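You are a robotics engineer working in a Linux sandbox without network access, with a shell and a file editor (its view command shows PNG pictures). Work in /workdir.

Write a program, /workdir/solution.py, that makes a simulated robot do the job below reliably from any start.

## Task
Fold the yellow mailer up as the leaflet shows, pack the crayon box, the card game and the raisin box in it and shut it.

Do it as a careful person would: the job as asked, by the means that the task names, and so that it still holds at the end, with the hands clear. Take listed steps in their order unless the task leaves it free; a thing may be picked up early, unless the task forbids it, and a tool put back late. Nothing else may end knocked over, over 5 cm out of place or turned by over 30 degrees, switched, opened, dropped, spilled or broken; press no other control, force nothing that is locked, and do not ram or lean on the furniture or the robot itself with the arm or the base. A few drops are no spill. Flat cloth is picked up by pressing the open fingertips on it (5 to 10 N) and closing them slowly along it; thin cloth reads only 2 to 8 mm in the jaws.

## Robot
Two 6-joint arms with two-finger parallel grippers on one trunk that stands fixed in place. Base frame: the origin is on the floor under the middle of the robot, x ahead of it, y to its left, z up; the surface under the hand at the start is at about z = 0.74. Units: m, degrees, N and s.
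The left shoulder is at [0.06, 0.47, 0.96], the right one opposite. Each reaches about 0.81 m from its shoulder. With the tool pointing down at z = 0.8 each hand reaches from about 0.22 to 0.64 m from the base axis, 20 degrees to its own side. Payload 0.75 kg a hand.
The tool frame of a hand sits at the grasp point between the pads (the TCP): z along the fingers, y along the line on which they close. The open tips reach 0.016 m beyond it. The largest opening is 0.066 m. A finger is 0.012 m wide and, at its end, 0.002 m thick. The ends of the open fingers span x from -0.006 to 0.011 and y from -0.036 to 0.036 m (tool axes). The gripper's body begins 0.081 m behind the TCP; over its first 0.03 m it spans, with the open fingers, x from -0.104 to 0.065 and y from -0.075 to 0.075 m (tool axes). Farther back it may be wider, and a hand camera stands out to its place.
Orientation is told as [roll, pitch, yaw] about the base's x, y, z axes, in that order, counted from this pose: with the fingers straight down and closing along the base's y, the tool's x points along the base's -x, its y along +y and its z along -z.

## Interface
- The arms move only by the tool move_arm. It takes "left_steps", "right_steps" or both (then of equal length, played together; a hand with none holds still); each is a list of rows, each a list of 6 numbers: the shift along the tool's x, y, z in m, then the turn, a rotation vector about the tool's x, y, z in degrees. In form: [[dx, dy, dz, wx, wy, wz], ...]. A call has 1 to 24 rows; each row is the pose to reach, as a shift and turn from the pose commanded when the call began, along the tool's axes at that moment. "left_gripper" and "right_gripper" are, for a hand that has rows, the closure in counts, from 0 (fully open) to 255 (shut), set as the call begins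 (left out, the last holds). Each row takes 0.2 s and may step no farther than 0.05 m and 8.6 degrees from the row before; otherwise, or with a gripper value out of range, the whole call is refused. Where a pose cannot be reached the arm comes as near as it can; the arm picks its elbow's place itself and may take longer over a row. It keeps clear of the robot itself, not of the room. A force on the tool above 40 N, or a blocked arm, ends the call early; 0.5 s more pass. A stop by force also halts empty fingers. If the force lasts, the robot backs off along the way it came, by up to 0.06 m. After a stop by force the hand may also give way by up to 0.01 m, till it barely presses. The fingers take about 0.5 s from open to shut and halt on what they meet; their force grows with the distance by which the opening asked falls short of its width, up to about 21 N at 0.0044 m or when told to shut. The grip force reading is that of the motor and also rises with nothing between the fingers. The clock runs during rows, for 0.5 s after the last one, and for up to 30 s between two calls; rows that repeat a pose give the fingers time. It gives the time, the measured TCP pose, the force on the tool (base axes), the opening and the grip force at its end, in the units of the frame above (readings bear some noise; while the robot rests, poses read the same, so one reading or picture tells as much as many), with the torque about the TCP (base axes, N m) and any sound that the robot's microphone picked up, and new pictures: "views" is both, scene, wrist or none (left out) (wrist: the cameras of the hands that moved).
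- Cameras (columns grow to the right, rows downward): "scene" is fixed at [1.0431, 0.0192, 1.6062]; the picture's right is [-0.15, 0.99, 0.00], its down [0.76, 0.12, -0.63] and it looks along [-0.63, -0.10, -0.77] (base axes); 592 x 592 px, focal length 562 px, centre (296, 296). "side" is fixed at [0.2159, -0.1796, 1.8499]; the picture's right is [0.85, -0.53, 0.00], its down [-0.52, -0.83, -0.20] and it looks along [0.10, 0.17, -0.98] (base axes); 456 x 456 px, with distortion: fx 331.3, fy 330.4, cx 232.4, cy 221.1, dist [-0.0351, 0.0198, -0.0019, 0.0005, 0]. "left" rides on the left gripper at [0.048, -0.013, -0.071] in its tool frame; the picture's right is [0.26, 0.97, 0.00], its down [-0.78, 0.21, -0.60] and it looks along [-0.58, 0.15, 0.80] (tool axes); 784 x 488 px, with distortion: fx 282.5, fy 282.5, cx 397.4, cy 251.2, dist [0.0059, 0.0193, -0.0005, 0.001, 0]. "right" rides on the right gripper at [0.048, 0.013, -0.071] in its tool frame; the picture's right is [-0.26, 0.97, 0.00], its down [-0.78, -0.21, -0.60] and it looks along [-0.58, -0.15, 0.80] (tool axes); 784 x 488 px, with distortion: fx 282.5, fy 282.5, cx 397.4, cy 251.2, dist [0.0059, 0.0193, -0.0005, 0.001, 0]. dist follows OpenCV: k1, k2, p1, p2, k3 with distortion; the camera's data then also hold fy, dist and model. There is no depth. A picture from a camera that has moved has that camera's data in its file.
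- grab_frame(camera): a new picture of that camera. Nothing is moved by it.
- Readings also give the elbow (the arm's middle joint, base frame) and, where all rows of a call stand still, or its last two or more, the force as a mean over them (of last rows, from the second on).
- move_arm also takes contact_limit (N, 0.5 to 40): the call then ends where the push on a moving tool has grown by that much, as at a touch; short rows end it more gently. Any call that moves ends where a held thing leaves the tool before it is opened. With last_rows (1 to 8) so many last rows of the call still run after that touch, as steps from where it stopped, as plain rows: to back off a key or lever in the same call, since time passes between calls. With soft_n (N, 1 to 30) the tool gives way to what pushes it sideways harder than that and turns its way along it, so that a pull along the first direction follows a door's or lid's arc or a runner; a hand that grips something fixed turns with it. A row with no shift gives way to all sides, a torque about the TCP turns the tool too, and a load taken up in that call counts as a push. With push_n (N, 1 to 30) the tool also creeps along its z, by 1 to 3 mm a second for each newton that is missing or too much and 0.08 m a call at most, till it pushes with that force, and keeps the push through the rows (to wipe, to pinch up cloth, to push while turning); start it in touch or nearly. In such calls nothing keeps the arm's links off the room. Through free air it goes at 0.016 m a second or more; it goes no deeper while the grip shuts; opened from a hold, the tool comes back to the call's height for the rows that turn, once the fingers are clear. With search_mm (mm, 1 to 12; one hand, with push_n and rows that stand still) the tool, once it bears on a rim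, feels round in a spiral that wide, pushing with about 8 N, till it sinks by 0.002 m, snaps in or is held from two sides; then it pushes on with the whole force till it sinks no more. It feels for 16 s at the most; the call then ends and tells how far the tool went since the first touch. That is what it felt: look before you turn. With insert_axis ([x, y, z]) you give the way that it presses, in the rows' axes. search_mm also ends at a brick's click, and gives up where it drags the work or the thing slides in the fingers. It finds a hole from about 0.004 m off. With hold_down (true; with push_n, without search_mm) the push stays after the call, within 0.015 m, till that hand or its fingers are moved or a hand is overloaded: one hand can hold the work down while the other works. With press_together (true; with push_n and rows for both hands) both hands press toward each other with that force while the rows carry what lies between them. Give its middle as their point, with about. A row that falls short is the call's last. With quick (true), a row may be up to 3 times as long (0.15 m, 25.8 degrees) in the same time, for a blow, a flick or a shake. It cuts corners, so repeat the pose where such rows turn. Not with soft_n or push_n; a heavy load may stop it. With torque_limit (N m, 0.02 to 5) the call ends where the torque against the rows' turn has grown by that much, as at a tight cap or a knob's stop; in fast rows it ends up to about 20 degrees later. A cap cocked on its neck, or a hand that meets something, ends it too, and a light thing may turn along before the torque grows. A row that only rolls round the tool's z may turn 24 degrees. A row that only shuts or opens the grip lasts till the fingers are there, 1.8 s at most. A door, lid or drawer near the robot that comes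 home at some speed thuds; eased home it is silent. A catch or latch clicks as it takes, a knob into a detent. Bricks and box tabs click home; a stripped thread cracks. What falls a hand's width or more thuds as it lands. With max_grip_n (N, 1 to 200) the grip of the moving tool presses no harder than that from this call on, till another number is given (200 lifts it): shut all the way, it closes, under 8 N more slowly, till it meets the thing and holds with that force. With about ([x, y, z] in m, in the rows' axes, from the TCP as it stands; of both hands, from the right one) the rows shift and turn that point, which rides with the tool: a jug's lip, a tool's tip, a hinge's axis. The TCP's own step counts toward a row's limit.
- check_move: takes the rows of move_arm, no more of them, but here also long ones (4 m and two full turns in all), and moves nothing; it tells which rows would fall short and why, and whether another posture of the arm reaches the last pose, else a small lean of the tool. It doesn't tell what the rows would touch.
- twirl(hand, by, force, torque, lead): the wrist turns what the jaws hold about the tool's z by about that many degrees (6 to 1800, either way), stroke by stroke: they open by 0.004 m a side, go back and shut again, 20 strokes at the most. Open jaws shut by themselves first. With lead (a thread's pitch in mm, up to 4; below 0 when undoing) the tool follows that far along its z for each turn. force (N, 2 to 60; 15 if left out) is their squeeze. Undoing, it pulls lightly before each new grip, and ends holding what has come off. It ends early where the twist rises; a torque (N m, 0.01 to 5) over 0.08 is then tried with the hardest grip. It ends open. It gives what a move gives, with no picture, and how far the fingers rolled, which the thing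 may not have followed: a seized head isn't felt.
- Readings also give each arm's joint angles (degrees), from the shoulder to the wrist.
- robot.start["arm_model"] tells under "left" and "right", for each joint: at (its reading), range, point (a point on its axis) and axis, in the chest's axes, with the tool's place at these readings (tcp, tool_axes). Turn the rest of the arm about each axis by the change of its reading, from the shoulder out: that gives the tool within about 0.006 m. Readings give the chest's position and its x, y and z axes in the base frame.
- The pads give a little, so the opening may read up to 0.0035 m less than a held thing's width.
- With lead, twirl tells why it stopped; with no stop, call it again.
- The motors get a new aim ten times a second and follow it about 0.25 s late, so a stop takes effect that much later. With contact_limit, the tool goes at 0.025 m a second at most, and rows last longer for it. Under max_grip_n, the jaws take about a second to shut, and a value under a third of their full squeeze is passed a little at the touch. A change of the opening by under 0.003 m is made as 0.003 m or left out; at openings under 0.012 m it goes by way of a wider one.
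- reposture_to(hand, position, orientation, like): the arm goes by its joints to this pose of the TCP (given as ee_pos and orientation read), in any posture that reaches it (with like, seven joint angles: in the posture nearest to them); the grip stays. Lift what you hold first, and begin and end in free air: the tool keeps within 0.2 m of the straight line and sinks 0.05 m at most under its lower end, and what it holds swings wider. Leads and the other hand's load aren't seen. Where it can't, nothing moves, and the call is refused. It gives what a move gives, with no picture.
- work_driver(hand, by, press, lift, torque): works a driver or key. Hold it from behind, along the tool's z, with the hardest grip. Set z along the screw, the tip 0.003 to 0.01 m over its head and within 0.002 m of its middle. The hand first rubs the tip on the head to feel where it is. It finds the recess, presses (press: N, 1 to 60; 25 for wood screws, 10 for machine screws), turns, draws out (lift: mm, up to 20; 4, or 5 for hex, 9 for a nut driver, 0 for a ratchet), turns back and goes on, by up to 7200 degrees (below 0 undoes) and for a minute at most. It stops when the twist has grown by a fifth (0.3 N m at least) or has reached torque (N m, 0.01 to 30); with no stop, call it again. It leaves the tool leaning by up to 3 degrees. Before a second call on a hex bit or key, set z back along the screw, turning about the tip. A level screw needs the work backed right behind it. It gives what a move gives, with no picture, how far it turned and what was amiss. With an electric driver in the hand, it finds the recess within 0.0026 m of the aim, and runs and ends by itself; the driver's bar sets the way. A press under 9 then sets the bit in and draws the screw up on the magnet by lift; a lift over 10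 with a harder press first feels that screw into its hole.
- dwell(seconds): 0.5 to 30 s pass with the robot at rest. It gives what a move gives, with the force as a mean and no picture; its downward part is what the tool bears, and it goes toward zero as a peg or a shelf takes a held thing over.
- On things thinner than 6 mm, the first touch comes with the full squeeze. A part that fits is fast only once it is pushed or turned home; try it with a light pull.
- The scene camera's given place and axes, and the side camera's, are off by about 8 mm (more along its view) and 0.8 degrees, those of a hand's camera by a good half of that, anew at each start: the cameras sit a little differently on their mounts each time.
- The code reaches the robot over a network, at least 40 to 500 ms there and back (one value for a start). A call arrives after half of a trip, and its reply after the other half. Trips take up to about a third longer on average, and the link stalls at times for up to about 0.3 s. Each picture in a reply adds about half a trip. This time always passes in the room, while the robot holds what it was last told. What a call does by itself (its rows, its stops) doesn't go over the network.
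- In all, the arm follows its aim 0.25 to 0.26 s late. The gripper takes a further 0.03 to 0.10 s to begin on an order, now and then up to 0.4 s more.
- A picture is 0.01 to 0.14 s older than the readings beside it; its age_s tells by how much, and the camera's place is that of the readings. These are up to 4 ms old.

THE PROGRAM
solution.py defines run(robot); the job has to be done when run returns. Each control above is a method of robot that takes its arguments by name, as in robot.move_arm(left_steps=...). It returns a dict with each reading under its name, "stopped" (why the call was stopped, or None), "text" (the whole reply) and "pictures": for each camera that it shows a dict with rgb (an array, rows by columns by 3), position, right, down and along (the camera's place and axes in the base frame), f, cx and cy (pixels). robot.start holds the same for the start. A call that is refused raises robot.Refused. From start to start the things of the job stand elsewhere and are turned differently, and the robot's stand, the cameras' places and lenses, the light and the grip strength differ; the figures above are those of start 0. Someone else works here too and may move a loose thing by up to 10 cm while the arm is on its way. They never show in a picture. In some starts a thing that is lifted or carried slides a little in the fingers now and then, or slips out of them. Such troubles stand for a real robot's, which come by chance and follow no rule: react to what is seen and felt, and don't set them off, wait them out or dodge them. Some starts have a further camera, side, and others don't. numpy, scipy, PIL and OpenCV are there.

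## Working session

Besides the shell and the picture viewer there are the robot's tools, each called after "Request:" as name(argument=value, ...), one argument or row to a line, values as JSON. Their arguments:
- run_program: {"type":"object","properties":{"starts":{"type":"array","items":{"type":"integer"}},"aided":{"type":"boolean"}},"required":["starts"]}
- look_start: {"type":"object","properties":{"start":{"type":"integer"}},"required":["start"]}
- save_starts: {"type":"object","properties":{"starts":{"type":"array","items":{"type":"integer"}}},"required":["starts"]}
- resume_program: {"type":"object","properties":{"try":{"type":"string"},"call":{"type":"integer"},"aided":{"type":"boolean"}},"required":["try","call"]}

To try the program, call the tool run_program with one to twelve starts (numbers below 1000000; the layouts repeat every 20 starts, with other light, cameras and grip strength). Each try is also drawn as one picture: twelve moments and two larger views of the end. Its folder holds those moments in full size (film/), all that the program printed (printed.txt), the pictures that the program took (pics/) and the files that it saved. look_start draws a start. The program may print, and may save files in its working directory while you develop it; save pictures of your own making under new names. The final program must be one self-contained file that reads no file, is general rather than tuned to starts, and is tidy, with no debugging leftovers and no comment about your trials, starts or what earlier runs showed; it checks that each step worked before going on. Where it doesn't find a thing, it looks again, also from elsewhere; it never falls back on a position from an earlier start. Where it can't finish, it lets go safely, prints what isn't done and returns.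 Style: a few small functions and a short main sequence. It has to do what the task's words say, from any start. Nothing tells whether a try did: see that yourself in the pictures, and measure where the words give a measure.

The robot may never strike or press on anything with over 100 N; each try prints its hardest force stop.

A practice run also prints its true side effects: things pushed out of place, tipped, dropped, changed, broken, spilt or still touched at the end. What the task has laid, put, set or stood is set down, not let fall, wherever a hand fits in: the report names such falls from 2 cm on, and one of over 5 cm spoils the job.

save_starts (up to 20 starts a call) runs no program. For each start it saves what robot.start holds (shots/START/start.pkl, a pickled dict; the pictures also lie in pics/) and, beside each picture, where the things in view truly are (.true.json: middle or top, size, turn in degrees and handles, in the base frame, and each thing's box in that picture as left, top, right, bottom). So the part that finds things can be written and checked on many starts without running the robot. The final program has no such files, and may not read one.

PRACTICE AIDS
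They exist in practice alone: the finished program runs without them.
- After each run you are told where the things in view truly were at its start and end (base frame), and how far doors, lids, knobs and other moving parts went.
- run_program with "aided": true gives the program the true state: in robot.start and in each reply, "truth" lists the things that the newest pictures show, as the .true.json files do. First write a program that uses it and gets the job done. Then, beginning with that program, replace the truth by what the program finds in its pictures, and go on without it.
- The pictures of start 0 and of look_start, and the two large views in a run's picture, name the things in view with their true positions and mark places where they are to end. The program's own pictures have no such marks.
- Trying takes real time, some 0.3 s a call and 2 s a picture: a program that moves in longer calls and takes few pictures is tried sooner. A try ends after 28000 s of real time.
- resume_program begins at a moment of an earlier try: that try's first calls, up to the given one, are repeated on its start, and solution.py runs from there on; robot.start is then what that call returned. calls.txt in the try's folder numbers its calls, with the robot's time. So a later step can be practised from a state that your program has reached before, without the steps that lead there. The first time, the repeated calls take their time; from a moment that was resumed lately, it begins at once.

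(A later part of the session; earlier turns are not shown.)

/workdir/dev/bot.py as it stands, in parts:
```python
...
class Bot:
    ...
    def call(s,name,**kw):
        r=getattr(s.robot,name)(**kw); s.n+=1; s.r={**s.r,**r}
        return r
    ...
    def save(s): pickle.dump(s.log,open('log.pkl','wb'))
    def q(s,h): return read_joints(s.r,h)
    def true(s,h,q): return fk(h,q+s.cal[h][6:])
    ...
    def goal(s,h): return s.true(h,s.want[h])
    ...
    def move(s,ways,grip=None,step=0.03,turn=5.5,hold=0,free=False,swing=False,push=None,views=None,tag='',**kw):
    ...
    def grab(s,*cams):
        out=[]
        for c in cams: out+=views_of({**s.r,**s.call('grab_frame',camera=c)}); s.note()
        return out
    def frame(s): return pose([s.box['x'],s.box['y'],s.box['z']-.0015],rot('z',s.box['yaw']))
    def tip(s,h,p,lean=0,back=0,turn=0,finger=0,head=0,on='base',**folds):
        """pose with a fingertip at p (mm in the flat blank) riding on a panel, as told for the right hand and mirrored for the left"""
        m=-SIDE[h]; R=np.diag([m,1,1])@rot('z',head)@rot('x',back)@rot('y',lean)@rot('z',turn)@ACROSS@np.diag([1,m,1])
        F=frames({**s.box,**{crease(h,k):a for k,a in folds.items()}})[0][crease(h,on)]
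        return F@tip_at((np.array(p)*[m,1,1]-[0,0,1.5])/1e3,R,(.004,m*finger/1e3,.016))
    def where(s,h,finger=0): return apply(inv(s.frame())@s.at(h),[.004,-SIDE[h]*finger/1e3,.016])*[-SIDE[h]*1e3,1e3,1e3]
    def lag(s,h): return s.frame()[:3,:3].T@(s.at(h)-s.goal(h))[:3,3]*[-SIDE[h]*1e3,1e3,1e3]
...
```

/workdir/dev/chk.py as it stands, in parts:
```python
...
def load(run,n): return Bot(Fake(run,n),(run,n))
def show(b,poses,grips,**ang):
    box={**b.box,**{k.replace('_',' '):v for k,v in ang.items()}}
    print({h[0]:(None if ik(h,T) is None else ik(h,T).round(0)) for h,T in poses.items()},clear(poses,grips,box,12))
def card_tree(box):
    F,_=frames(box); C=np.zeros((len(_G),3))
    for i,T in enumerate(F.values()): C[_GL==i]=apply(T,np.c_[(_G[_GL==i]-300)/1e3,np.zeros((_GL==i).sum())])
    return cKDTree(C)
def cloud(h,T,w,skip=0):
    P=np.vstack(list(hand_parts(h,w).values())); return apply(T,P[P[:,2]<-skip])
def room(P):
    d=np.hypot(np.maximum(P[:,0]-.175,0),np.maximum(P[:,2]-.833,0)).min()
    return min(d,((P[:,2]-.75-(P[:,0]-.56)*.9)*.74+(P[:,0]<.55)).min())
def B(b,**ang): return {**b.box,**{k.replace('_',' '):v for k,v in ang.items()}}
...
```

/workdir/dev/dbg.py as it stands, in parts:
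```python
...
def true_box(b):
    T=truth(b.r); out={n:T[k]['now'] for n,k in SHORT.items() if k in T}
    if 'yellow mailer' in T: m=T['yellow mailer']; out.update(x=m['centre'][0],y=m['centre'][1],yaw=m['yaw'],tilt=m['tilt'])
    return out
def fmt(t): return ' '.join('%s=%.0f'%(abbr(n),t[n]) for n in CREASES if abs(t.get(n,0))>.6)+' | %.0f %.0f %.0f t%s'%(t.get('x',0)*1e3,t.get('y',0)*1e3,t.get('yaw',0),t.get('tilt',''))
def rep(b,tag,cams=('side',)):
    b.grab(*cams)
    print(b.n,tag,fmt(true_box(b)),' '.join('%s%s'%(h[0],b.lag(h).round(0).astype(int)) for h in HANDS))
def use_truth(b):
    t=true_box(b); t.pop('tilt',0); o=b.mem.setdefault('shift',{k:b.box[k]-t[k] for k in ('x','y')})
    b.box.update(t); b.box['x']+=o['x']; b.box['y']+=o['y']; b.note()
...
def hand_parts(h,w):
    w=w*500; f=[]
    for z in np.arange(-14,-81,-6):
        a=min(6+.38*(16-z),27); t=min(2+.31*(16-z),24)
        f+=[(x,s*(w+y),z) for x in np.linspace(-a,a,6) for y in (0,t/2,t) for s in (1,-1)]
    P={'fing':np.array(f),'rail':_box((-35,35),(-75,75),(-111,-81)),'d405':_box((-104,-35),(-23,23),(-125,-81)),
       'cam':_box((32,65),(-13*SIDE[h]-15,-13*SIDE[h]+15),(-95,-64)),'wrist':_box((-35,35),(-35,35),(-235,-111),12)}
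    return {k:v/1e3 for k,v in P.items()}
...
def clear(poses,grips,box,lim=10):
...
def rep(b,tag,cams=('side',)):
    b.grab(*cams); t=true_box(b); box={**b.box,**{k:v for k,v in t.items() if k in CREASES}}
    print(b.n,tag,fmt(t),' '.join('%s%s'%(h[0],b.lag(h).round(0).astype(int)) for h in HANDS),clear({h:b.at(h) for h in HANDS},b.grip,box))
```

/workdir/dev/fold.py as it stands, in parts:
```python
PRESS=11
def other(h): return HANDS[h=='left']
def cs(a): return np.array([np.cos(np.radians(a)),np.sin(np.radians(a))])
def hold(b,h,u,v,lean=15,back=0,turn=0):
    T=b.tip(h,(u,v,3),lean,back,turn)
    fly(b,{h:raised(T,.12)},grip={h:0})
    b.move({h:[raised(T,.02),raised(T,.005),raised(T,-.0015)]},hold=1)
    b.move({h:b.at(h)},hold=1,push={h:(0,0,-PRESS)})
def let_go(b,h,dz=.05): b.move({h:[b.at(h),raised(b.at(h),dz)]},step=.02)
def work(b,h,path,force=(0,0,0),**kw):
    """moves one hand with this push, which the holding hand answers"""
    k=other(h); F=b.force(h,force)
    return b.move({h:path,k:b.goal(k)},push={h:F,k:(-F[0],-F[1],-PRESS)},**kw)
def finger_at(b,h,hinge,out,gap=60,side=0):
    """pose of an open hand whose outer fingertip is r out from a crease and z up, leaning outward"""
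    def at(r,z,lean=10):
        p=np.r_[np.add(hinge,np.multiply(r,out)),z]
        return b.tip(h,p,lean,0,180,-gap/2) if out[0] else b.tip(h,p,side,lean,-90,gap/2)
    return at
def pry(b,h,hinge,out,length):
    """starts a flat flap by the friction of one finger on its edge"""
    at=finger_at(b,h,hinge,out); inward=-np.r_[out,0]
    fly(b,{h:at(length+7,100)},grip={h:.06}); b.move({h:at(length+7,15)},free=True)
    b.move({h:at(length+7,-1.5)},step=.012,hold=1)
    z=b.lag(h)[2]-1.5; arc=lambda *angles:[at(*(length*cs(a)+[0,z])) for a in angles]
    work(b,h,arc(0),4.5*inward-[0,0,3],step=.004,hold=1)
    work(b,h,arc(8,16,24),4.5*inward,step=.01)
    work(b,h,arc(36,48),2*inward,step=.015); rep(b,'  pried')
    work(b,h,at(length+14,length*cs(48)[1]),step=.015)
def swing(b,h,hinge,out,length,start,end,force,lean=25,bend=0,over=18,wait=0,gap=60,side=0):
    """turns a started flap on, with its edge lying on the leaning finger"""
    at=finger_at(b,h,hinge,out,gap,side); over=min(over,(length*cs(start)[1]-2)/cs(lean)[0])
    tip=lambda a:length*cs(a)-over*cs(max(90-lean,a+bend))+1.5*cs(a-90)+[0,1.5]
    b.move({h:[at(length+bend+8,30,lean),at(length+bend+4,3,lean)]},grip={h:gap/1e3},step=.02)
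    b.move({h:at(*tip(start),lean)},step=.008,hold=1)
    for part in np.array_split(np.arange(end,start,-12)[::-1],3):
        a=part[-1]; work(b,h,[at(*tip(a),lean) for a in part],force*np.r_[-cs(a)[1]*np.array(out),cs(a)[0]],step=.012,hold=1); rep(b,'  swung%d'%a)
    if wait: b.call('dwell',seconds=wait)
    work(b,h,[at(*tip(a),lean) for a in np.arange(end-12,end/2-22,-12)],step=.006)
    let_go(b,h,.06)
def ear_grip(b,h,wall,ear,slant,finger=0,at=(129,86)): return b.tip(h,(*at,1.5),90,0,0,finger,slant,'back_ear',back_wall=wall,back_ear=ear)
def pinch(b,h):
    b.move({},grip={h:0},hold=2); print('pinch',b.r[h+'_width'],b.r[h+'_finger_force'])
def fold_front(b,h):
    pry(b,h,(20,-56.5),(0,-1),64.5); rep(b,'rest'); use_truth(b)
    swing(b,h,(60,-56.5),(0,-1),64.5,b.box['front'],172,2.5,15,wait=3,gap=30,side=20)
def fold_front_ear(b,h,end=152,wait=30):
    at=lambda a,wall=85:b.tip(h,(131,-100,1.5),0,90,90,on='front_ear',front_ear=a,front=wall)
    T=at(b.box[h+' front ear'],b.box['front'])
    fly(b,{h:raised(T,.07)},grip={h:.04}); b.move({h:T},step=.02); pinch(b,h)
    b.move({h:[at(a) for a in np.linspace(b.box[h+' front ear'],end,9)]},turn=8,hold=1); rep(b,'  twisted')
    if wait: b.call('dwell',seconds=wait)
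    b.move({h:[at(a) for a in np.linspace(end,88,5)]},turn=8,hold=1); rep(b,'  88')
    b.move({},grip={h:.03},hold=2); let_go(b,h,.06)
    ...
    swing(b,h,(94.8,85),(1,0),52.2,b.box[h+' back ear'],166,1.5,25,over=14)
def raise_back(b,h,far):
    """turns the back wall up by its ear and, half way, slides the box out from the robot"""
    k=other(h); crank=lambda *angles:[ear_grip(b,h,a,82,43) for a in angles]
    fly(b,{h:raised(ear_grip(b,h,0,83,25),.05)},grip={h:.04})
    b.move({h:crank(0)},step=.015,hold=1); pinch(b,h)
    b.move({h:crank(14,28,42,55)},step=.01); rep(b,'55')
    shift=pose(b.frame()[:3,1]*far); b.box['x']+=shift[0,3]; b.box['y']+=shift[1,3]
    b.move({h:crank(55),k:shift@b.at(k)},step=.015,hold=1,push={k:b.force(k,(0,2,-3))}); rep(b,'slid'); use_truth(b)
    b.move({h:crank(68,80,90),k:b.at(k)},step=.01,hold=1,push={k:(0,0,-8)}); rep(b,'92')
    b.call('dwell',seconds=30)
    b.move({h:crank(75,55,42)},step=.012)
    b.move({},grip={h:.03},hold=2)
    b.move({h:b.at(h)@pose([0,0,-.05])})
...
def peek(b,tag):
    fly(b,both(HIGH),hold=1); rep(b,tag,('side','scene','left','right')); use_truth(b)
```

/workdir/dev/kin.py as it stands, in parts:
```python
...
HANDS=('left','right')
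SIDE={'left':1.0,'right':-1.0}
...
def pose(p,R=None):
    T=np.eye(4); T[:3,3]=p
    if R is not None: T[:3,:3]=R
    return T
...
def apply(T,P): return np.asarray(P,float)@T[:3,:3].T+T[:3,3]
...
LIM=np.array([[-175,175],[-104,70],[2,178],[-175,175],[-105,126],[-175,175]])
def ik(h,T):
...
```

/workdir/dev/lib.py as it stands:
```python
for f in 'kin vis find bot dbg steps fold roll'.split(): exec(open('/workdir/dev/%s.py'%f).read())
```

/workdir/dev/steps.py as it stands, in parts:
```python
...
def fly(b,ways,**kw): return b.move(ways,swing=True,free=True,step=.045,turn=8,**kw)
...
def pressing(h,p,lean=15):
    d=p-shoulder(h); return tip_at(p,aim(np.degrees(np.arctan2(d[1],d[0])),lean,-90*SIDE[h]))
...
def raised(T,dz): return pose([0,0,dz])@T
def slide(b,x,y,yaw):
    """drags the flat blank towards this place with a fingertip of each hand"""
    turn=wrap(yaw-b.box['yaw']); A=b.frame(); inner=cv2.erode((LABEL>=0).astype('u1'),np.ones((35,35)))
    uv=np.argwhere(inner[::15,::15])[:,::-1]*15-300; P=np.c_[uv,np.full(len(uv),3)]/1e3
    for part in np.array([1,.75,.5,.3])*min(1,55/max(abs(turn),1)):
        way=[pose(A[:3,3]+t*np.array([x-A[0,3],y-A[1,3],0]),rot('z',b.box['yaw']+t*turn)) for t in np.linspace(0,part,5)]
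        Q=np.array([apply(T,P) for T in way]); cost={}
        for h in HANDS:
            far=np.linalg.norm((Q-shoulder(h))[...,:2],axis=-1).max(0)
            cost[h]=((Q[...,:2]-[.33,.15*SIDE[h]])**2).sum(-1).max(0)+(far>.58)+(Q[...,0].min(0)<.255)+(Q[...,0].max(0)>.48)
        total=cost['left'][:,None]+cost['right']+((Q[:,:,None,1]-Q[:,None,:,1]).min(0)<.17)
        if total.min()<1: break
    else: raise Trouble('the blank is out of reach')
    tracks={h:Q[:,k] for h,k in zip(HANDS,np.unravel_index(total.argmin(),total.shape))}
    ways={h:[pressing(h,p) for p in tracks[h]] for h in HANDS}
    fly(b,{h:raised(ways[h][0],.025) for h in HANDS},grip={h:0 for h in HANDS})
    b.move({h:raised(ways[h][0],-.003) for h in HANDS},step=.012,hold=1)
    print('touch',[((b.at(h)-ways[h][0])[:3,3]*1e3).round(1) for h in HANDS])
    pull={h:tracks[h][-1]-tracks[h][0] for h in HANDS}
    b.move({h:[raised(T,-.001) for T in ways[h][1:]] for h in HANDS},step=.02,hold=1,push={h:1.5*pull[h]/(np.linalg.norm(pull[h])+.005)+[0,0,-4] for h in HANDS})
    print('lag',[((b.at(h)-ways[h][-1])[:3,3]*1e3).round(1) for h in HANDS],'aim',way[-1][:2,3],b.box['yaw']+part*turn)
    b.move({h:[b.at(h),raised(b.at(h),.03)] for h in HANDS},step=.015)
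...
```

```bash
cd /workdir/dev; python3 - <<'E'
s=open('fold.py').read()
a=s.index("    shift=pose(b.frame()[:3,1]*far)"); e=s.index("    b.call('dwell',seconds=30)\n    b.move({h:crank(75")
s=s[:a]+"""    start=b.at(k); shift=pose([far-b.box['x'],0,0]); drag=(3,0,-8)
    b.move({h:b.goal(h),k:start},push={k:(0,0,-8)})
    b.move({h:shift@crank(55)[0],k:shift@start},step=.015,hold=1,push={k:drag})
    b.box['x']+=(b.at(k)-start)[0,3]; b.box['y']+=(b.at(k)-start)[1,3]; print(fmt(b.box)); rep(b,'slid'); use_truth(b)
    b.move({h:crank(68,80,90),k:b.at(k)},step=.01,hold=1,push={k:(0,0,-PRESS),h:(0,0,-2)}); rep(b,'92')
"""+s[e:]
open('fold.py','w').write(s)
E
cat > e1.py <<'E'
def trial(b,h,u,F,lean,step,side=0,down=3):
    at0=finger_at(b,h,(u,-56.5),(0,-1),60,side); at=lambda r,z:at0(r,z,lean); L=64.5; inward=np.array([0,1,0])
    b.move({h:[raised(b.at(h),.01),at(L+7,15)]},free=True)
    b.move({h:at(L+7,-1.5)},step=.012,hold=1)
    z=b.lag(h)[2]-1.5; arc=lambda *angles:[at(*(L*cs(a)+[0,z])) for a in angles]
    work(b,h,arc(0),F*inward-[0,0,down],step=.004,hold=1); w0=b.where(h,30)
    work(b,h,arc(4,10),F*inward,step=step,hold=1); w1=b.where(h,30); b.grab('side'); t=true_box(b)
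    print(b.n,(u,F,lean,step,side,down),'front %.1f'%t['front'],w0.round(1),(w1-w0).round(1),'finger deg %.1f'%((w1-w0)[2]/L*57.3),'%.0f %.0f %.0f'%(t['x']*1e3,t['y']*1e3,t['yaw']))
    work(b,h,at(L+12,12),step=.006); use_truth(b)
def run(robot):
    b=Bot(robot,('034_start16',102))
    try:
        raise_back(b,'right',.405); let_go(b,'left',.1); peek(b,'back')
        hold(b,'left',35,15,22,0,100); b.grab('side'); use_truth(b); h='right'
        fly(b,{h:finger_at(b,h,(20,-56.5),(0,-1))(72,100)},grip={h:.06})
        for a in ((20,4.5,10,.01),(20,4.5,10,.003),(20,6.5,10,.003),(20,4.5,22,.003),(20,6.5,22,.003),(20,3,10,.003),(20,4.5,0,.003),(10,4.5,10,.003,15),(20,4.5,10,.003,0,0),(20,8,10,.003)): trial(b,h,*a)
    finally: b.save()
E
./mk e1.py
```

```text
(no output)
```

Request:
resume_program(
  try="034_start16",
  call=102,
  aided=true,
)

```text
start 16: the program crashed; ended at 284 s after 66 calls; force stops 0; side effects: parcel is still touched; parcel front is still touched; picture: runs/035_start16/film.png
truly, at the start (base frame, m): yellow mailer middle [0.35, 0.145, 0.741], turned 146.0 degrees; crayon box middle [0.357, 0.363, 0.748], turned -25.0 degrees; yellow mailer inside top [0.348, 0.142, 0.743], turned 146.0 degrees; card game middle [0.551, -0.341, 0.749], turned -67.0 degrees; raisin box middle [0.368, -0.368, 0.749], turned 21.0 degrees; yellow mailer front wall middle [0.4, 0.219, 0.741], turned to 0.0 degrees (shut 90.0, open 0.0); yellow mailer left lid wing middle [0.344, -0.064, 0.741], turned to 0.0 degrees (shut 90.0, open 0.0); yellow mailer right front ear middle [0.299, 0.284, 0.741], turned to -0.0 degrees (shut 90.0, open 0.0); yellow mailer right outer wall middle [0.241, 0.218, 0.741], turned to -0.0 degrees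 (shut 90.0, open 0.0); yellow mailer left front ear middle [0.499, 0.151, 0.741], turned to -0.0 degrees (shut 90.0, open 0.0); yellow mailer back wall middle [0.301, 0.071, 0.741], turned to -0.0 degrees (shut 90.0, open 0.0); yellow mailer tuck flap middle [0.206, -0.072, 0.741], turned to -0.0 degrees (shut 90.0, open 0.0); yellow mailer left outer wall middle [0.459, 0.072, 0.741], turned to -0.0 degrees (shut 90.0, open 0.0); yellow mailer right wall top middle [0.211, 0.238, 0.741], turned to -0.0 degrees (shut 90.0, open 0.0); yellow mailer lid middle [0.252, -0.002, 0.741], turned to -0.0 degrees (shut 90.0, open 0.0); yellow mailer right back ear middle [0.202, 0.139, 0.741], turned to 0.0 degrees (shut 90.0, open 0.0)
truly, at the end (base frame, m): yellow mailer middle [0.417, 0.011, 0.741], turned -80.0 degrees; crayon box middle [0.357, 0.363, 0.748], turned -25.0 degrees; yellow mailer inside top [0.421, 0.012, 0.743], turned -80.0 degrees; card game middle [0.551, -0.341, 0.749], turned -67.0 degrees; raisin box middle [0.368, -0.368, 0.749], turned 21.0 degrees; yellow mailer front wall middle [0.329, -0.004, 0.742], turned to 0.4 degrees (shut 90.0, open 0.0); yellow mailer left outer wall middle [0.394, 0.14, 0.742], turned to 0.0 degrees (shut 90.0, open 0.0); yellow mailer left back ear middle [0.469, 0.117, 0.779], turned to 88.3 degrees (shut 90.0, open 0.0); yellow mailer back wall middle [0.5, 0.026, 0.759], turned to 32.1 degrees (shut 90.0, open 0.0); yellow mailer right front ear middle [0.351, -0.122, 0.742], turned to 0.0 degrees (shut 90.0, open 0.0); yellow mailer left front ear middle [0.31, 0.114, 0.742], turned to 0.1 degrees (shut 90.0, open 0.0); yellow mailer left wall top middle [0.388, 0.175, 0.742], turned to 0.2 degrees (shut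 90.0, open 0.0); yellow mailer right outer wall middle [0.439, -0.118, 0.742], turned to 0.0 degrees (shut 90.0, open 0.0); yellow mailer left inner wall middle [0.382, 0.21, 0.742], turned to 0.0 degrees (shut 90.0, open 0.0); yellow mailer right back ear middle [0.502, -0.074, 0.779], turned to 81.9 degrees (shut 90.0, open 0.0); yellow mailer lid middle [0.573, 0.039, 0.805], turned to -0.2 degrees (shut 90.0, open 0.0)
truly, parts that move: yellow mailer front wall turns from 90 (shut) to 0 (open) degrees: 0 at the start, 0 to 7 on the way, 0.4 at the end; yellow mailer left lid wing turns from 90 (shut) to 0 (open) degrees: 0 at the start, 0 to 0 on the way, 0 at the end; yellow mailer right front ear turns from 90 (shut) to 0 (open) degrees: -0 at the start, -0 to -0 on the way, 0 at the end; yellow mailer right outer wall turns from 90 (shut) to 0 (open) degrees: -0 at the start, -0 to 0.1 on the way, 0 at the end; yellow mailer left front ear turns from 90 (shut) to 0 (open) degrees: -0 at the start, -0 to 0.1 on the way, 0.1 at the end; yellow mailer back wall turns from 90 (shut) to 0 (open) degrees: -0 at the start, -0 to 75.7 on the way, 32.1 at the end; yellow mailer tuck flap turns from 90 (shut) to 0 (open) degrees: -0 at the start, -0 to -0 on the way, -0 at the end; yellow mailer left outer wall turns from 90 (shut) to 0 (open) degrees: -0 at the start, -0 to 0.1 on the way, 0 at the end
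pinch 0.002 32.8
107 55 back=54 LBE=89 RBE=83 | 304 4 -92 t0 l[1 0 0] r[ 0 -1  1] 
LBE=89 RBE=89 | 408 7 -93 t
110 slid back=48 LBE=89 RBE=83 | 395 6 -91 t0 l[ 5  3 -1] r[-3 -4  2] 
112 92 back=76 LBE=88 RBE=83 | 394 6 -92 t0 l[0 0 0] r[1 4 7] 
123 back LBE=88 RBE=82 | 390 7 -92 t0 l[-2  2  1] r[ 0  1 -1] 
133 (20, 4.5, 10, 0.01, 0, 3) front 4.4 [  20.3 -121.6    2. ] [3.  4.2 5.3] finger deg 4.7 393 8 -90
139 (20, 4.5, 10, 0.003, 0, 3) front 7.0 [  20.4 -119.8    1.7] [1.8 2.5 7.2] finger deg 6.4 395 9 -89
145 (20, 6.5, 10, 0.003, 0, 3) front 5.5 [  20.  -119.4    2.3] [ 7.7 12.7  6.4] finger deg 5.7 406 10 -85
151 (20, 4.5, 22, 0.003, 0, 3) front 6.1 [  21.5 -119.9    2.5] [0.8 1.6 6.5] finger deg 5.8 407 10 -85
157 (20, 6.5, 22, 0.003, 0, 3) front 6.6 [  20.7 -119.4    2.4] [4.1 6.9 7.4] finger deg 6.5 413 11 -82
163 (20, 3, 10, 0.003, 0, 3) front 5.8 [  21.2 -120.     1.8] [0.5 0.5 6.5] finger deg 5.7 413 11 -82
TEXT 168 None ['right hand out of reach, approached as far as the arm can: row 1 (row 1: the arm would meet the other arm; short by 0.01 m and 1.0 degrees)']
Traceback (most recent call last):
  File "solution.py", line 536, in run
    for a in ((20,4.5,10,.01),(20,4.5,10,.003),(20,6.5,10,.003),(20,4.5,22,.003),(20,6.5,22,.003),(20,3,10,.003),(20,4.5,0,.003),(10,4.5,10,.003,15),(20,4.5,10,.003,0,0),(20,8,10,.003)): trial(b,h,*a)
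                                                                                                                                                                                           ~~~~~^^^^^^^^
  File "solution.py", line 527, in trial
    work(b,h,arc(4,10),F*inward,step=step,hold=1); w1=b.where(h,30); b.grab('side'); t=true_box(b)
    ~~~~^^^^^^^^^^^^^^^^^^^^^^^^^^^^^^^^^^^^^^^^^
  File "solution.py", line 421, in work
    return b.move({h:path,k:b.goal(k)},push={h:F,k:(-F[0],-F[1],-PRESS)},**kw)
           ~~~~~~^^^^^^^^^^^^^^^^^^^^^^^^^^^^^^^^^^^^^^^^^^^^^^^^^^^^^^^^^^^^^
  File "solution.py", line 286, in move
    s.note(tag); raise Trouble('a move was stopped: %s'%r['stopped'])
                 ^^^^^^^^^^^^^^^^^^^^^^^^^^^^^^^^^^^^^^^^^^^^^^^^^^^^
<run_path>.Trouble: a move was stopped: None
```

```bash
cd /workdir/dev; ls ../runs/035_start16/pics | head -8 | tr '\n' ' '; cat > t.py <<'E'
exec(open('chk.py').read())
for n in (107,108,110,111,112,113):
    b=load('035_start16',n); print(n,b.where('right').round(1),b.lag('right').round(1),np.array(b.r['right_contact_force']),np.array(b.r['right_wrist_torque']),'|',b.where('left').round(1),np.array(b.r['left_contact_force']),fmt(b.box)[-16:])
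b=load('035_start16',112); im=b.r['pictures']['side']['rgb']; cv2.imwrite('../v/b.png',cv2.resize(im[60:300,100:380,::-1],None,fx=3,fy=3,interpolation=cv2.INTER_CUBIC))
print(clear({h:b.at(h) for h in HANDS},b.grip,B(b,back=76,right_back_ear=83),25))
E
python3 t.py
```

```text
134_side.json 134_side.png 138_side.json 138_side.png 140_side.json 140_side.png 150_side.json 150_side.png 107 [99.  45.  46.5] [-0.4 -0.7  1.4] [ 5.1  8.4 -2.5] [-0.15  0.38  0.  ] | [ 64.5 -14.2   5.7] [ 3.4 -2.1 13.5] 89 | 303 2 -93 t
108 [98.9 44.8 46.5] [-0.5 -0.9  1.4] [ 5.   7.5 -4.6] [-0.15  0.3  -0.01] | [ 64.5 -14.3   5.7] [ 4.3 -6.   7.4] 89 | 303 2 -93 t
110 [100.3  48.7  46.8] [-3.4 -4.1  1.7] [-3.3 -2.6  1.9] [-0.25  0.23  0.06] | [67.5  2.1  4.7] [-4.7  4.5  9.1] 83 | 394 5 -91 t
111 [100.2  26.9  38.1] [0.7 4.3 7.2] [ 3.5  1.7 14.6] [ 0.09  0.34 -0.03] | [67.9  1.7  4.9] [ 1.8 -0.7 12.9] 83 | 394 5 -91 t
112 [100.2  26.9  38.1] [0.7 4.3 7.2] [ 3.5  1.7 14.6] [ 0.09  0.34 -0.03] | [67.9  1.7  4.9] [ 1.8 -0.7 12.9] 83 | 394 5 -91 t
113 [100.2  26.9  38.1] [0.7 4.3 7.2] [ 3.5  1.7 14.6] [ 0.09  0.34 -0.03] | [67.9  1.7  4.9] [ 1.8 -0.7 12.9] 83 | 394 5 -91 t
l.rail~LW:22 r.d405~RFE:25
```

View /workdir/v/b.png

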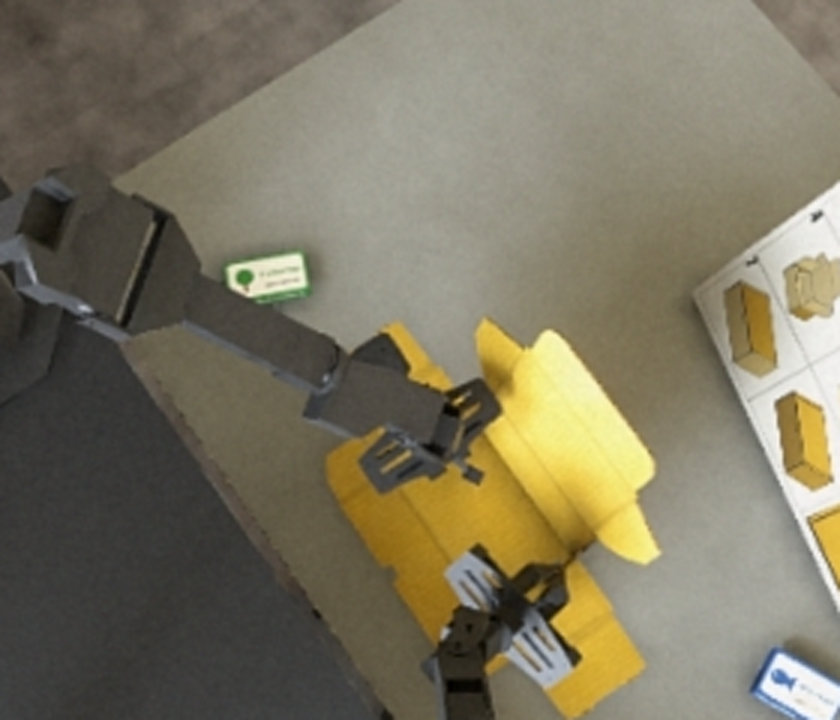

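```bash
cd /workdir/dev; python3 - <<'E'
s=open('fold.py').read()
s=s.replace("""def ear_grip(b,h,wall,ear,slant,finger=0,at=(129,86)): return b.tip(h,(*at,1.5),90,0,0,finger,slant,'back_ear',back_wall=wall,back_ear=ear)""",
"""def ear_grip(b,h,wall,ear,slant,turn=0,at=(129,86)): return b.tip(h,(*at,1.5),90,0,turn,0,slant,'back_ear',back_wall=wall,back_ear=ear)""")
open('fold.py','w').write(s)
E
cat >> chk.py <<'E'
_P0={k:(lambda P:P[P[:,2]<-.02][::2])(np.vstack(list(hand_parts(k,0).values()))) for k in HANDS}
def holders(b,k,cases,us,vs,leans=(0,10,20),backs=(0,10,20),turns=range(-180,180,20),n=6,extra=()):
    C=cKDTree(np.vstack([card_tree(c[0]).data for c in cases])); O=cKDTree(np.vstack([cloud(other(k),c[1],c[2]) for c in cases])); res=[]
    def score(hp):
        H=b.tip(k,(*hp[:2],3),*hp[2:]); q=ik(k,H)
        if q is None or (q<LIM[:,0]+12).any() or (q>LIM[:,1]-12).any() or q[4]<15: return None
        P=apply(H,_P0[k]); return np.array((room(P)*1e3,C.query(P,distance_upper_bound=.04)[0].min()*1e3,O.query(P,distance_upper_bound=.06)[0].min()*1e3-10)),q
    for hp in [(u,v,l,kk,t) for u in us for v in vs for l in leans for kk in backs for t in turns]:
        s=score(hp)
        if s is not None: res.append((s[0].min(),hp,s[0].round(),s[1].round()))
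    res.sort(key=lambda x:-x[0])
    for r in res[:n]: print(*r[1:])
    for hp in extra: print('  ',hp,score(hp))
E
cat > t.py <<'E'
exec(open('chk.py').read())
b=load('032_start16',99); h,k='right','left'; b.box.update(x=.30,y=0,yaw=-90)
for sl in (38,45):
  cases=[]
  for a in (0,25,50,70,90):
    box=B(b,back=a,right_back_ear=84); T=ear_grip(b,h,a,84,sl,180); cases.append((box,T,.003)); print(sl,a,ik(h,T).round() if ik(h,T) is not None else None,clear({h:T},{h:.003},box,30))
  holders(b,k,cases,(40,55,68),(-30,-20,-10,0),extra=[(68,-14,2,10,90),(72,0,10,0,100)])
import json,glob
print([ (t['name'],t.get('centre'),t.get('size')) for t in json.load(open('../shots/0/pics/000_scene.true.json')) if 'mailer' not in t['name']] if isinstance(json.load(open('../shots/0/pics/000_scene.true.json')),list) else list(json.load(open('../shots/0/pics/000_scene.true.json')))[:9])
E
time python3 t.py
```

```text
38 0 [ 37.  65.  43.  27. 100.  33.] 
38 25 [44. 42. 78. 14. 67. 35.] 
38 50 [ 55.  30. 100. -11.  40.  58.] 
38 70 [ 65.  29. 111. -54.  33. 105.] 
38 90 [ 75.  35. 116. -86.  47. 143.] r.rail~plate:21 r.cam~plate:20 r.wrist~plate:9
(68, -30, 10, 0, -20) [15. 20. 24.] [-61.  34. 104.  -9.  34. 106.]
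(68, -30, 10, 0, -40) [19. 15. 28.] [-61.  34. 103.  -9.  34.  86.]
(55, -30, 10, 0, -40) [19. 15. 15.] [-61.  35. 100.  -8.  36.  85.]
(40, -30, 20, 0, -40) [17. 15. 20.] [-60.  34. 105. -24.  25. 100.]
(55, -30, 20, 0, -40) [17. 15. 35.] [-59.  33. 108. -26.  24. 104.]
(55, -20, 20, 0, -20) [14. 16. 34.] [-58.  33. 107. -26.  24. 125.]
   (68, -14, 2, 10, 90) None
   (72, 0, 10, 0, 100) (array([49.128 ,  1.6487,     inf]), array([ -55.9866,   35.264 ,  100.8177,   -9.5169,   35.9797, -128.6664]))
45 0 [ 36.  74.  28.  31. 112.  37.] r.d405~lid:27 r.d405~table:25
45 25 [43. 47. 71. 17. 76. 33.] r.d405~lid:27
45 50 [52. 32. 95. -2. 46. 49.] r.d405~lid:27
45 70 [ 62.  29. 108. -38.  33.  87.] r.d405~lid:27
45 90 [ 72.  33. 115. -78.  41. 132.] r.rail~plate:29 r.d405~lid:27 r.cam~plate:24 r.wrist~plate:28
(68, -30, 10, 0, -20) [15. 20. 24.] [-61.  34. 104.  -9.  34. 106.]
(68, -30, 10, 0, -40) [19. 15. 27.] [-61.  34. 103.  -9.  34.  86.]
(55, -30, 10, 0, -40) [19. 15. 15.] [-61.  35. 100.  -8.  36.  85.]
(40, -30, 20, 0, -40) [17. 15. 20.] [-60.  34. 105. -24.  25. 100.]
(55, -30, 20, 0, -40) [17. 15. 35.] [-59.  33. 108. -26.  24. 104.]
(55, -20, 20, 0, -20) [14. 16. 32.] [-58.  33. 107. -26.  24. 125.]
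   (68, -14, 2, 10, 90) None
   (72, 0, 10, 0, 100) (array([49.128 ,  1.6487, 49.7735]), array([ -55.9866,   35.264 ,  100.8177,   -9.5169,   35.9797, -128.6664]))
['time_s', 'things']
real	0m32.441s
user	0m31.861s
sys	0m0.186s
```

```bash
cd /workdir/dev; cat > t.py <<'E'
exec(open('chk.py').read())
b=load('032_start16',99); h,k='right','left'; b.box.update(x=.30,y=0,yaw=-90)
cases=[]
for a in (0,25,50,70,90):
    box=B(b,back=a,right_back_ear=84); T=ear_grip(b,h,a,84,43,180); cases.append((box,T,.003))
holders(b,k,cases,(105,120,140),(-40,-25),backs=(-10,0,10),n=8)
import json,glob
for s in (0,3): print([ (t['name'],t.get('centre'),t.get('size'),t.get('yaw')) for t in json.load(open('../shots/%d/pics/000_scene.true.json'%s))['things'] if 'mailer' not in t['name']])
E
time python3 t.py
```

```text
(140, -40, 10, 0, 160) [27. 28. inf] [-55.  26. 119. -13.  27. -64.]
(120, -40, 20, 0, 160) [27. 28. inf] [-53.  26. 122. -39.  19. -37.]
(140, -40, 20, 0, 160) [27. 33. inf] [-51.  25. 126. -44.  18. -31.]
(140, -40, 10, -10, 0) [26. 28. inf] [-51.  29. 115. -24.  37. 147.]
(140, -40, 20, -10, 80) [26. 26. inf] [ -47.   27.  122.  -45.   30. -110.]
(140, -25, 10, 10, 160) [25. 29. inf] [-58.  25. 122.   9.  19. -86.]
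(140, -25, 20, -10, 80) [39. 23. inf] [ -45.   28.  120.  -43.   31. -110.]
(140, -40, 20, -10, 60) [25. 23. inf] [ -47.   27.  122.  -45.   30. -130.]
[('crayon box', [0.285, 0.28, 0.748], [0.092, 0.05, 0.017], 108.0), ('card game', [0.255, -0.371, 0.749], [0.085, 0.054, 0.018], 83.0), ('raisin box', [0.454, -0.432, 0.749], [0.062, 0.044, 0.018], 100.0)]
[('crayon box', [0.559, 0.247, 0.748], [0.092, 0.05, 0.017], -109.0), ('card game', [0.413, -0.28, 0.749], [0.085, 0.054, 0.018], 49.0), ('raisin box', [0.525, -0.274, 0.749], [0.062, 0.044, 0.018], -29.0)]
real	0m8.090s
user	0m8.016s
sys	0m0.059s
```

```bash
cd /workdir/dev; python3 - <<'E'
s=open('fold.py').read()
a=s.index("def raise_back"); e=s.index("HIGH=")
s=s[:a]+'''def raise_back(b,h):
    """turns the back wall up by its ear and keeps it there a while, so that the lid stays off the table"""
    crank=lambda *angles:[ear_grip(b,h,a,85,43,180) for a in angles]
    fly(b,{h:raised(ear_grip(b,h,0,85,25,180),.05)},grip={h:.04})
    b.move({h:crank(0)},step=.015,hold=1); pinch(b,h)
    b.move({h:crank(14,28,42,55,68,80,90)},step=.01,hold=1,push={h:(0,0,-2)}); rep(b,'92')
    b.call('dwell',seconds=30)
    b.move({h:crank(75,60,46)},step=.012)
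    b.move({},grip={h:.03},hold=2)
    b.move({h:b.at(h)@pose([0,0,-.05])})
def push_out(b,x):
    P=np.array([(u,-10,3) for u in (-150,150)])/1e3
    slide(b,x,0,-90,P)
'''+s[e:]
s=s.replace("""    work(b,h,arc(0),4.5*inward-[0,0,3],step=.004,hold=1)
    work(b,h,arc(8,16,24),4.5*inward,step=.01)
""","""    work(b,h,arc(0),3.5*inward-[0,0,3],step=.004,hold=1)
    work(b,h,arc(8,16,24),3.5*inward,step=.004)
""").replace("def at(r,z,lean=10):","def at(r,z,lean=18):")
open('fold.py','w').write(s)
s=open('steps.py').read()
s=s.replace("def slide(b,x,y,yaw):","def slide(b,x,y,yaw,P=None):").replace("; P=np.c_[uv,np.full(len(uv),3)]/1e3","; P=np.c_[uv,np.full(len(uv),3)]/1e3 if P is None else P")
open('steps.py','w').write(s)
E
cat > e1.py <<'E'
def run(robot):
    b=Bot(robot,('032_start16',99))
    try:
        hold(b,'left',140,-30,12,0,160); raise_back(b,'right'); let_go(b,'left',.1); peek(b,'back')
        push_out(b,.4); peek(b,'out')
        hold(b,'left',35,20,22,0,100); b.grab('side'); use_truth(b); fold_front(b,'right'); rep(b,'front'); use_truth(b)
        for h in HANDS[::-1]:
            fold_front_ear(b,h); let_go(b,other(h),.12); peek(b,'front ear')
            if h=='right': hold(b,'right',45,15,20,0,100); b.grab('side'); use_truth(b)
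    finally: b.save()
E
./mk e1.py
cat > t.py <<'E'
exec(open('chk.py').read())
b=load('032_start16',99); b.box.update(back=42)
for x in (.3,.4):
    b.box.update(x=x); P={h:pressing(h,apply(b.frame(),[-.15*SIDE[h],-.01,.003])) for h in HANDS}; show(b,P,{h:0 for h in HANDS})
b.box.update(x=.4,y=0,yaw=-90); h,k='right','left'; H=b.tip(k,(35,20,3),22,0,100)
at=finger_at(b,h,(20,-56.5),(0,-1)); show(b,{h:at(71,0),k:H},{h:.06,k:0}); show(b,{h:at(43,48),k:H},{h:.06,k:0},front=48)
at=finger_at(b,h,(60,-56.5),(0,-1),30,20)
for r,z in ((72,30),(68,3),(50,3),(-45,8)): print(r,z,room(cloud(h,at(r,z,15),.03))*1e3); show(b,{h:at(r,z,15),k:H},{h:.03,k:0})
b=load('034_start16',134); at=finger_at(b,h,(60,-56.5),(0,-1),30,20); print([room(cloud(h,at(r,z,15),.03))*1e3 for r,z in ((72,30),(68,3))])
E
python3 t.py
```

```text
{'l': array([-53.,  25., 123.,   0.,  17., -90.]), 'r': array([ 55.,  25., 124.,  -0.,  16.,  90.])} 
{'l': array([-43.,  33., 107.,  -0.,  25., -90.]), 'r': array([ 45.,  32., 109.,   0.,  24.,  90.])} 
{'r': array([ 69.,  43.,  85., -23.,  48.,  -6.]), 'l': array([ -44.,   47.,   79.,  -24.,   41., -107.])} 
{'r': array([ 66.,  40.,  80., -20.,  54., -13.]), 'l': array([ -44.,   47.,   79.,  -24.,   41., -107.])} 
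72 30 16.77070730121706
{'r': array([ 63.,  27., 113., -13.,  16., -18.]), 'l': array([ -44.,   47.,   79.,  -24.,   41., -107.])} 
68 3 13.651992931751465
{'r': array([ 62.,  31., 113., -16.,  12., -15.]), 'l': array([ -44.,   47.,   79.,  -24.,   41., -107.])} 
50 3 31.03438374296092
{'r': array([ 60.,  32., 111., -11.,  13., -23.]), 'l': array([ -44.,   47.,   79.,  -24.,   41., -107.])} 
-45 8 124.19745654694422
{'r': array([ 50.,  38.,  96.,   6.,  21., -48.]), 'l': array([ -44.,   47.,   79.,  -24.,   41., -107.])} hands:24
[np.float64(0.0), np.float64(0.0)]
```

```bash
cd /workdir/dev; python3 - <<'E'
s=open('fold.py').read()
a=s.index("def swing"); e=s.index("def ear_grip")
s=s[:a]+'''def swing(b,h,hinge,out,length,start,end,force,lean=25,bend=0,over=18,wait=0,gap=60,side=0):
    """turns a started flap on, with its edge lying on the leaning finger"""
    at=finger_at(b,h,hinge,out); over=min(over,(length*cs(start)[1]-2)/cs(lean)[0])
    tip=lambda a:length*cs(a)-over*cs(max(90-lean,a+bend))+1.5*cs(a-90)+[0,1.5]
    b.move({h:[at(length+bend+8,30,lean),at(length+bend+4,3,lean)]},step=.02)
    b.move({h:at(*tip(start),lean)},step=.008,hold=1); grip=None
    for part in np.array_split(np.arange(end,start,-12)[::-1],3):
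        a=part[-1]; work(b,h,[at(*tip(a),lean) for a in part],force*np.r_[-cs(a)[1]*np.array(out),cs(a)[0]],grip=grip,step=.012,hold=1); rep(b,'  swung%d'%a)
        at=finger_at(b,h,hinge,out,gap,side); grip={h:gap/1e3}
    if wait: b.call('dwell',seconds=wait)
    work(b,h,[at(*tip(a),lean) for a in np.arange(end-12,end/2-22,-12)],step=.006)
    let_go(b,h,.06)
'''+s[e:]
open('fold.py','w').write(s)
E
./mk e1.py
```

```text
(no output)
```

Request:
resume_program(
  try="032_start16",
  call=99,
  aided=true,
)

```text
start 16: the program crashed; ended at 271 s after 53 calls; force stops 0; side effects: parcel is still touched; picture: runs/036_start16/film.png
truly, at the start (base frame, m): yellow mailer middle [0.35, 0.145, 0.741], turned 146.0 degrees; crayon box middle [0.357, 0.363, 0.748], turned -25.0 degrees; yellow mailer inside top [0.348, 0.142, 0.743], turned 146.0 degrees; card game middle [0.551, -0.341, 0.749], turned -67.0 degrees; raisin box middle [0.368, -0.368, 0.749], turned 21.0 degrees; yellow mailer front wall middle [0.4, 0.219, 0.741], turned to 0.0 degrees (shut 90.0, open 0.0); yellow mailer left lid wing middle [0.344, -0.064, 0.741], turned to 0.0 degrees (shut 90.0, open 0.0); yellow mailer right front ear middle [0.299, 0.284, 0.741], turned to -0.0 degrees (shut 90.0, open 0.0); yellow mailer right outer wall middle [0.241, 0.218, 0.741], turned to -0.0 degrees (shut 90.0, open 0.0); yellow mailer left front ear middle [0.499, 0.151, 0.741], turned to -0.0 degrees (shut 90.0, open 0.0); yellow mailer back wall middle [0.301, 0.071, 0.741], turned to -0.0 degrees (shut 90.0, open 0.0); yellow mailer tuck flap middle [0.206, -0.072, 0.741], turned to -0.0 degrees (shut 90.0, open 0.0); yellow mailer left outer wall middle [0.459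, 0.072, 0.741], turned to -0.0 degrees (shut 90.0, open 0.0); yellow mailer right wall top middle [0.211, 0.238, 0.741], turned to -0.0 degrees (shut 90.0, open 0.0); yellow mailer lid middle [0.252, -0.002, 0.741], turned to -0.0 degrees (shut 90.0, open 0.0); yellow mailer right back ear middle [0.202, 0.139, 0.741], turned to 0.0 degrees (shut 90.0, open 0.0)
truly, at the end (base frame, m): yellow mailer middle [0.394, 0.005, 0.741], turned -89.0 degrees; crayon box middle [0.357, 0.363, 0.748], turned -25.0 degrees; yellow mailer inside top [0.398, 0.005, 0.743], turned -89.0 degrees; card game middle [0.551, -0.341, 0.749], turned -67.0 degrees; raisin box middle [0.368, -0.368, 0.749], turned 21.0 degrees; yellow mailer right front ear middle [0.308, -0.116, 0.742], turned to 0.0 degrees (shut 90.0, open 0.0); yellow mailer left back ear middle [0.456, 0.101, 0.781], turned to 89.1 degrees (shut 90.0, open 0.0); yellow mailer back wall middle [0.475, 0.006, 0.763], turned to 41.1 degrees (shut 90.0, open 0.0); yellow mailer left outer wall middle [0.392, 0.136, 0.742], turned to 0.0 degrees (shut 90.0, open 0.0); yellow mailer right outer wall middle [0.396, -0.126, 0.742], turned to 0.0 degrees (shut 90.0, open 0.0); yellow mailer right wall top middle [0.396, -0.162, 0.742], turned to 0.3 degrees (shut 90.0, open 0.0); yellow mailer front wall middle [0.305, 0.004, 0.742], turned to 0.0 degrees (shut 90.0, open 0.0); yellow mailer left wall top middle [0.391, 0.172, 0.742], turned to 0.2 degrees (shut 90.0, open 0.0); yellow mailer right inner wall middle [0.397, -0.197, 0.742], turned to 0.0 degrees (shut 90.0, open 0.0); yellow mailer left front ear middle [0.304, 0.124, 0.742], turned to 0.2 degrees (shut 90.0, open 0.0); yellow mailer lid middle [0.541, 0.008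, 0.82], turned to -0.4 degrees (shut 90.0, open 0.0)
truly, parts that move: yellow mailer front wall turns from 90 (shut) to 0 (open) degrees: 0 at the start, 0 to 0 on the way, 0 at the end; yellow mailer left lid wing turns from 90 (shut) to 0 (open) degrees: 0 at the start, 0 to 0 on the way, 0 at the end; yellow mailer right front ear turns from 90 (shut) to 0 (open) degrees: -0 at the start, -0 to -0 on the way, 0 at the end; yellow mailer right outer wall turns from 90 (shut) to 0 (open) degrees: -0 at the start, -0 to -0 on the way, 0 at the end; yellow mailer left front ear turns from 90 (shut) to 0 (open) degrees: -0 at the start, -0 to 0.2 on the way, 0.2 at the end; yellow mailer back wall turns from 90 (shut) to 0 (open) degrees: -0 at the start, -0 to 87.9 on the way, 41.1 at the end; yellow mailer tuck flap turns from 90 (shut) to 0 (open) degrees: -0 at the start, -0 to -0 on the way, 0 at the end; yellow mailer left outer wall turns from 90 (shut) to 0 (open) degrees: -0 at the start, -0 to -0 on the way, 0 at the end
pinch 0.002 33.8
107 92 back=87 LBE=89 RBE=87 | 303 4 -93 t0 l[1 0 0] r[-2 -1  4] 
117 back LBE=89 RBE=86 | 303 6 -92 t0 l[-2 -1  0] r[0 2 0] 
touch [array([ 1.4, -1.3,  1.4]), array([-1.1, -2.3,  0.7])]
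lag [array([-2.2, -1.1,  1.1]), array([-3. ,  1.5,  0.2])] aim [0.4 0. ] -90.0
126 out LBE=89 RBE=86 | 394 3 -90 t0 l[ 0  0 -1] r[ 1 -1 -1] 
137   pried back=41 LBE=89 RBE=86 | 394 5 -89 t0 l[ 4 -4  0] r[ 5 13  2] hands:30
139 rest back=41 LBE=89 RBE=86 | 394 5 -89 t0 l[ 4 -4  0] r[ 0  0 -1] 
143   swung52 back=41 LBE=89 RBE=86 | 394 5 -89 t0 l[ 4 -4  0] r[ 4 14  4] 
145   swung112 back=41 LBE=89 RBE=86 | 394 5 -89 t0 l[ 4 -4  0] r[ 6 11  0] 
147   swung172 back=41 LBE=89 RBE=86 | 394 5 -89 t0 l[ 4 -4  0] r[ 4 -2 -5] r.fing~RBE:2 hands:14
151 front back=41 LBE=89 RBE=86 | 394 5 -89 t0 l[ 4 -4  0] r[ 1  0 -1] 
TEXT 152 None ["right hand out of reach, approached as far as the arm can: row 15 (row 15: the arm would meet the robot's body; short by 0.005 m and 4.0 degrees)"]
Traceback (most recent call last):
  File "solution.py", line 527, in run
    fold_front_ear(b,h); let_go(b,other(h),.12); peek(b,'front ear')
    ~~~~~~~~~~~~~~^^^^^
  File "solution.py", line 459, in fold_front_ear
    fly(b,{h:raised(T,.07)},grip={h:.04}); b.move({h:T},step=.02); pinch(b,h)
    ~~~^^^^^^^^^^^^^^^^^^^^^^^^^^^^^^^^^^
  File "solution.py", line 366, in fly
    def fly(b,ways,**kw): return b.move(ways,swing=True,free=True,step=.045,turn=8,**kw)
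                                 ~~~~~~^^^^^^^^^^^^^^^^^^^^^^^^^^^^^^^^^^^^^^^^^^^^^^^^^
  File "solution.py", line 286, in move
    s.note(tag); raise Trouble('a move was stopped: %s'%r['stopped'])
                 ^^^^^^^^^^^^^^^^^^^^^^^^^^^^^^^^^^^^^^^^^^^^^^^^^^^^
<run_path>.Trouble: a move was stopped: None
```

```bash
cd /workdir/dev; sed -n 126,134p ../runs/036_start16/calls.txt | tr '\n' ';'; cat > e1.py <<'E'
def trial(b,h,u,F,lean,angles,wait=0):
    at0=finger_at(b,h,(u,-56.5),(0,-1)); at=lambda r,z:at0(r,z,lean); L=64.5; inward=np.array([0,1,0])
    b.move({h:[raised(b.at(h),.01),at(L+7,15)]},free=True)
    b.move({h:at(L+7,-1.5)},step=.012,hold=1)
    z=b.lag(h)[2]-1.5; arc=lambda *angles:[at(*(L*cs(a)+[0,z])) for a in angles]
    work(b,h,arc(0),F*inward-[0,0,3],step=.004,hold=1); w0=b.where(h,30); print('trial',u,F,lean,w0.round(1))
    for a in angles:
        work(b,h,arc(a),F*inward,step=.003,hold=1); w1=b.where(h,30); b.grab('side'); t=true_box(b)
        print(' ',b.n,a,'front %.1f'%t['front'],(w1-w0).round(1),'finger deg %.1f'%((w1-w0)[2]/L*57.3),b.lag(h).round(1),np.array(b.r[h+'_contact_force']),'%.0f %.0f %.0f t%s'%(t['x']*1e3,t['y']*1e3,t['yaw'],t['tilt']),b.lag(other(h)).round(1))
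    if wait: b.call('dwell',seconds=wait); work(b,h,arc(2),F*inward,step=.003)
    work(b,h,at(L+12,12),step=.006); b.grab('side'); use_truth(b); print('rest %.1f'%b.box['front'])
def run(robot):
    b=Bot(robot,('036_start16',130))
    try:
        h='right'; fly(b,{h:finger_at(b,h,(20,-56.5),(0,-1))(72,100)},grip={h:.06})
        trial(b,h,20,4.5,20,(3,6,9,12),30)
        trial(b,h,20,4.5,20,(3,6,9,12,15,18,21,24,30,36))
    finally: b.save()
E
./mk e1.py
```

```text
126 224.8 s grab_frame;127 228.2 s move_arm;128 230.2 s move_arm;129 231.2 s move_arm;130 231.4 s grab_frame;131 234.7 s move_arm;132 235.9 s move_arm;133 237.2 s move_arm;134 238.5 s move_arm;
```

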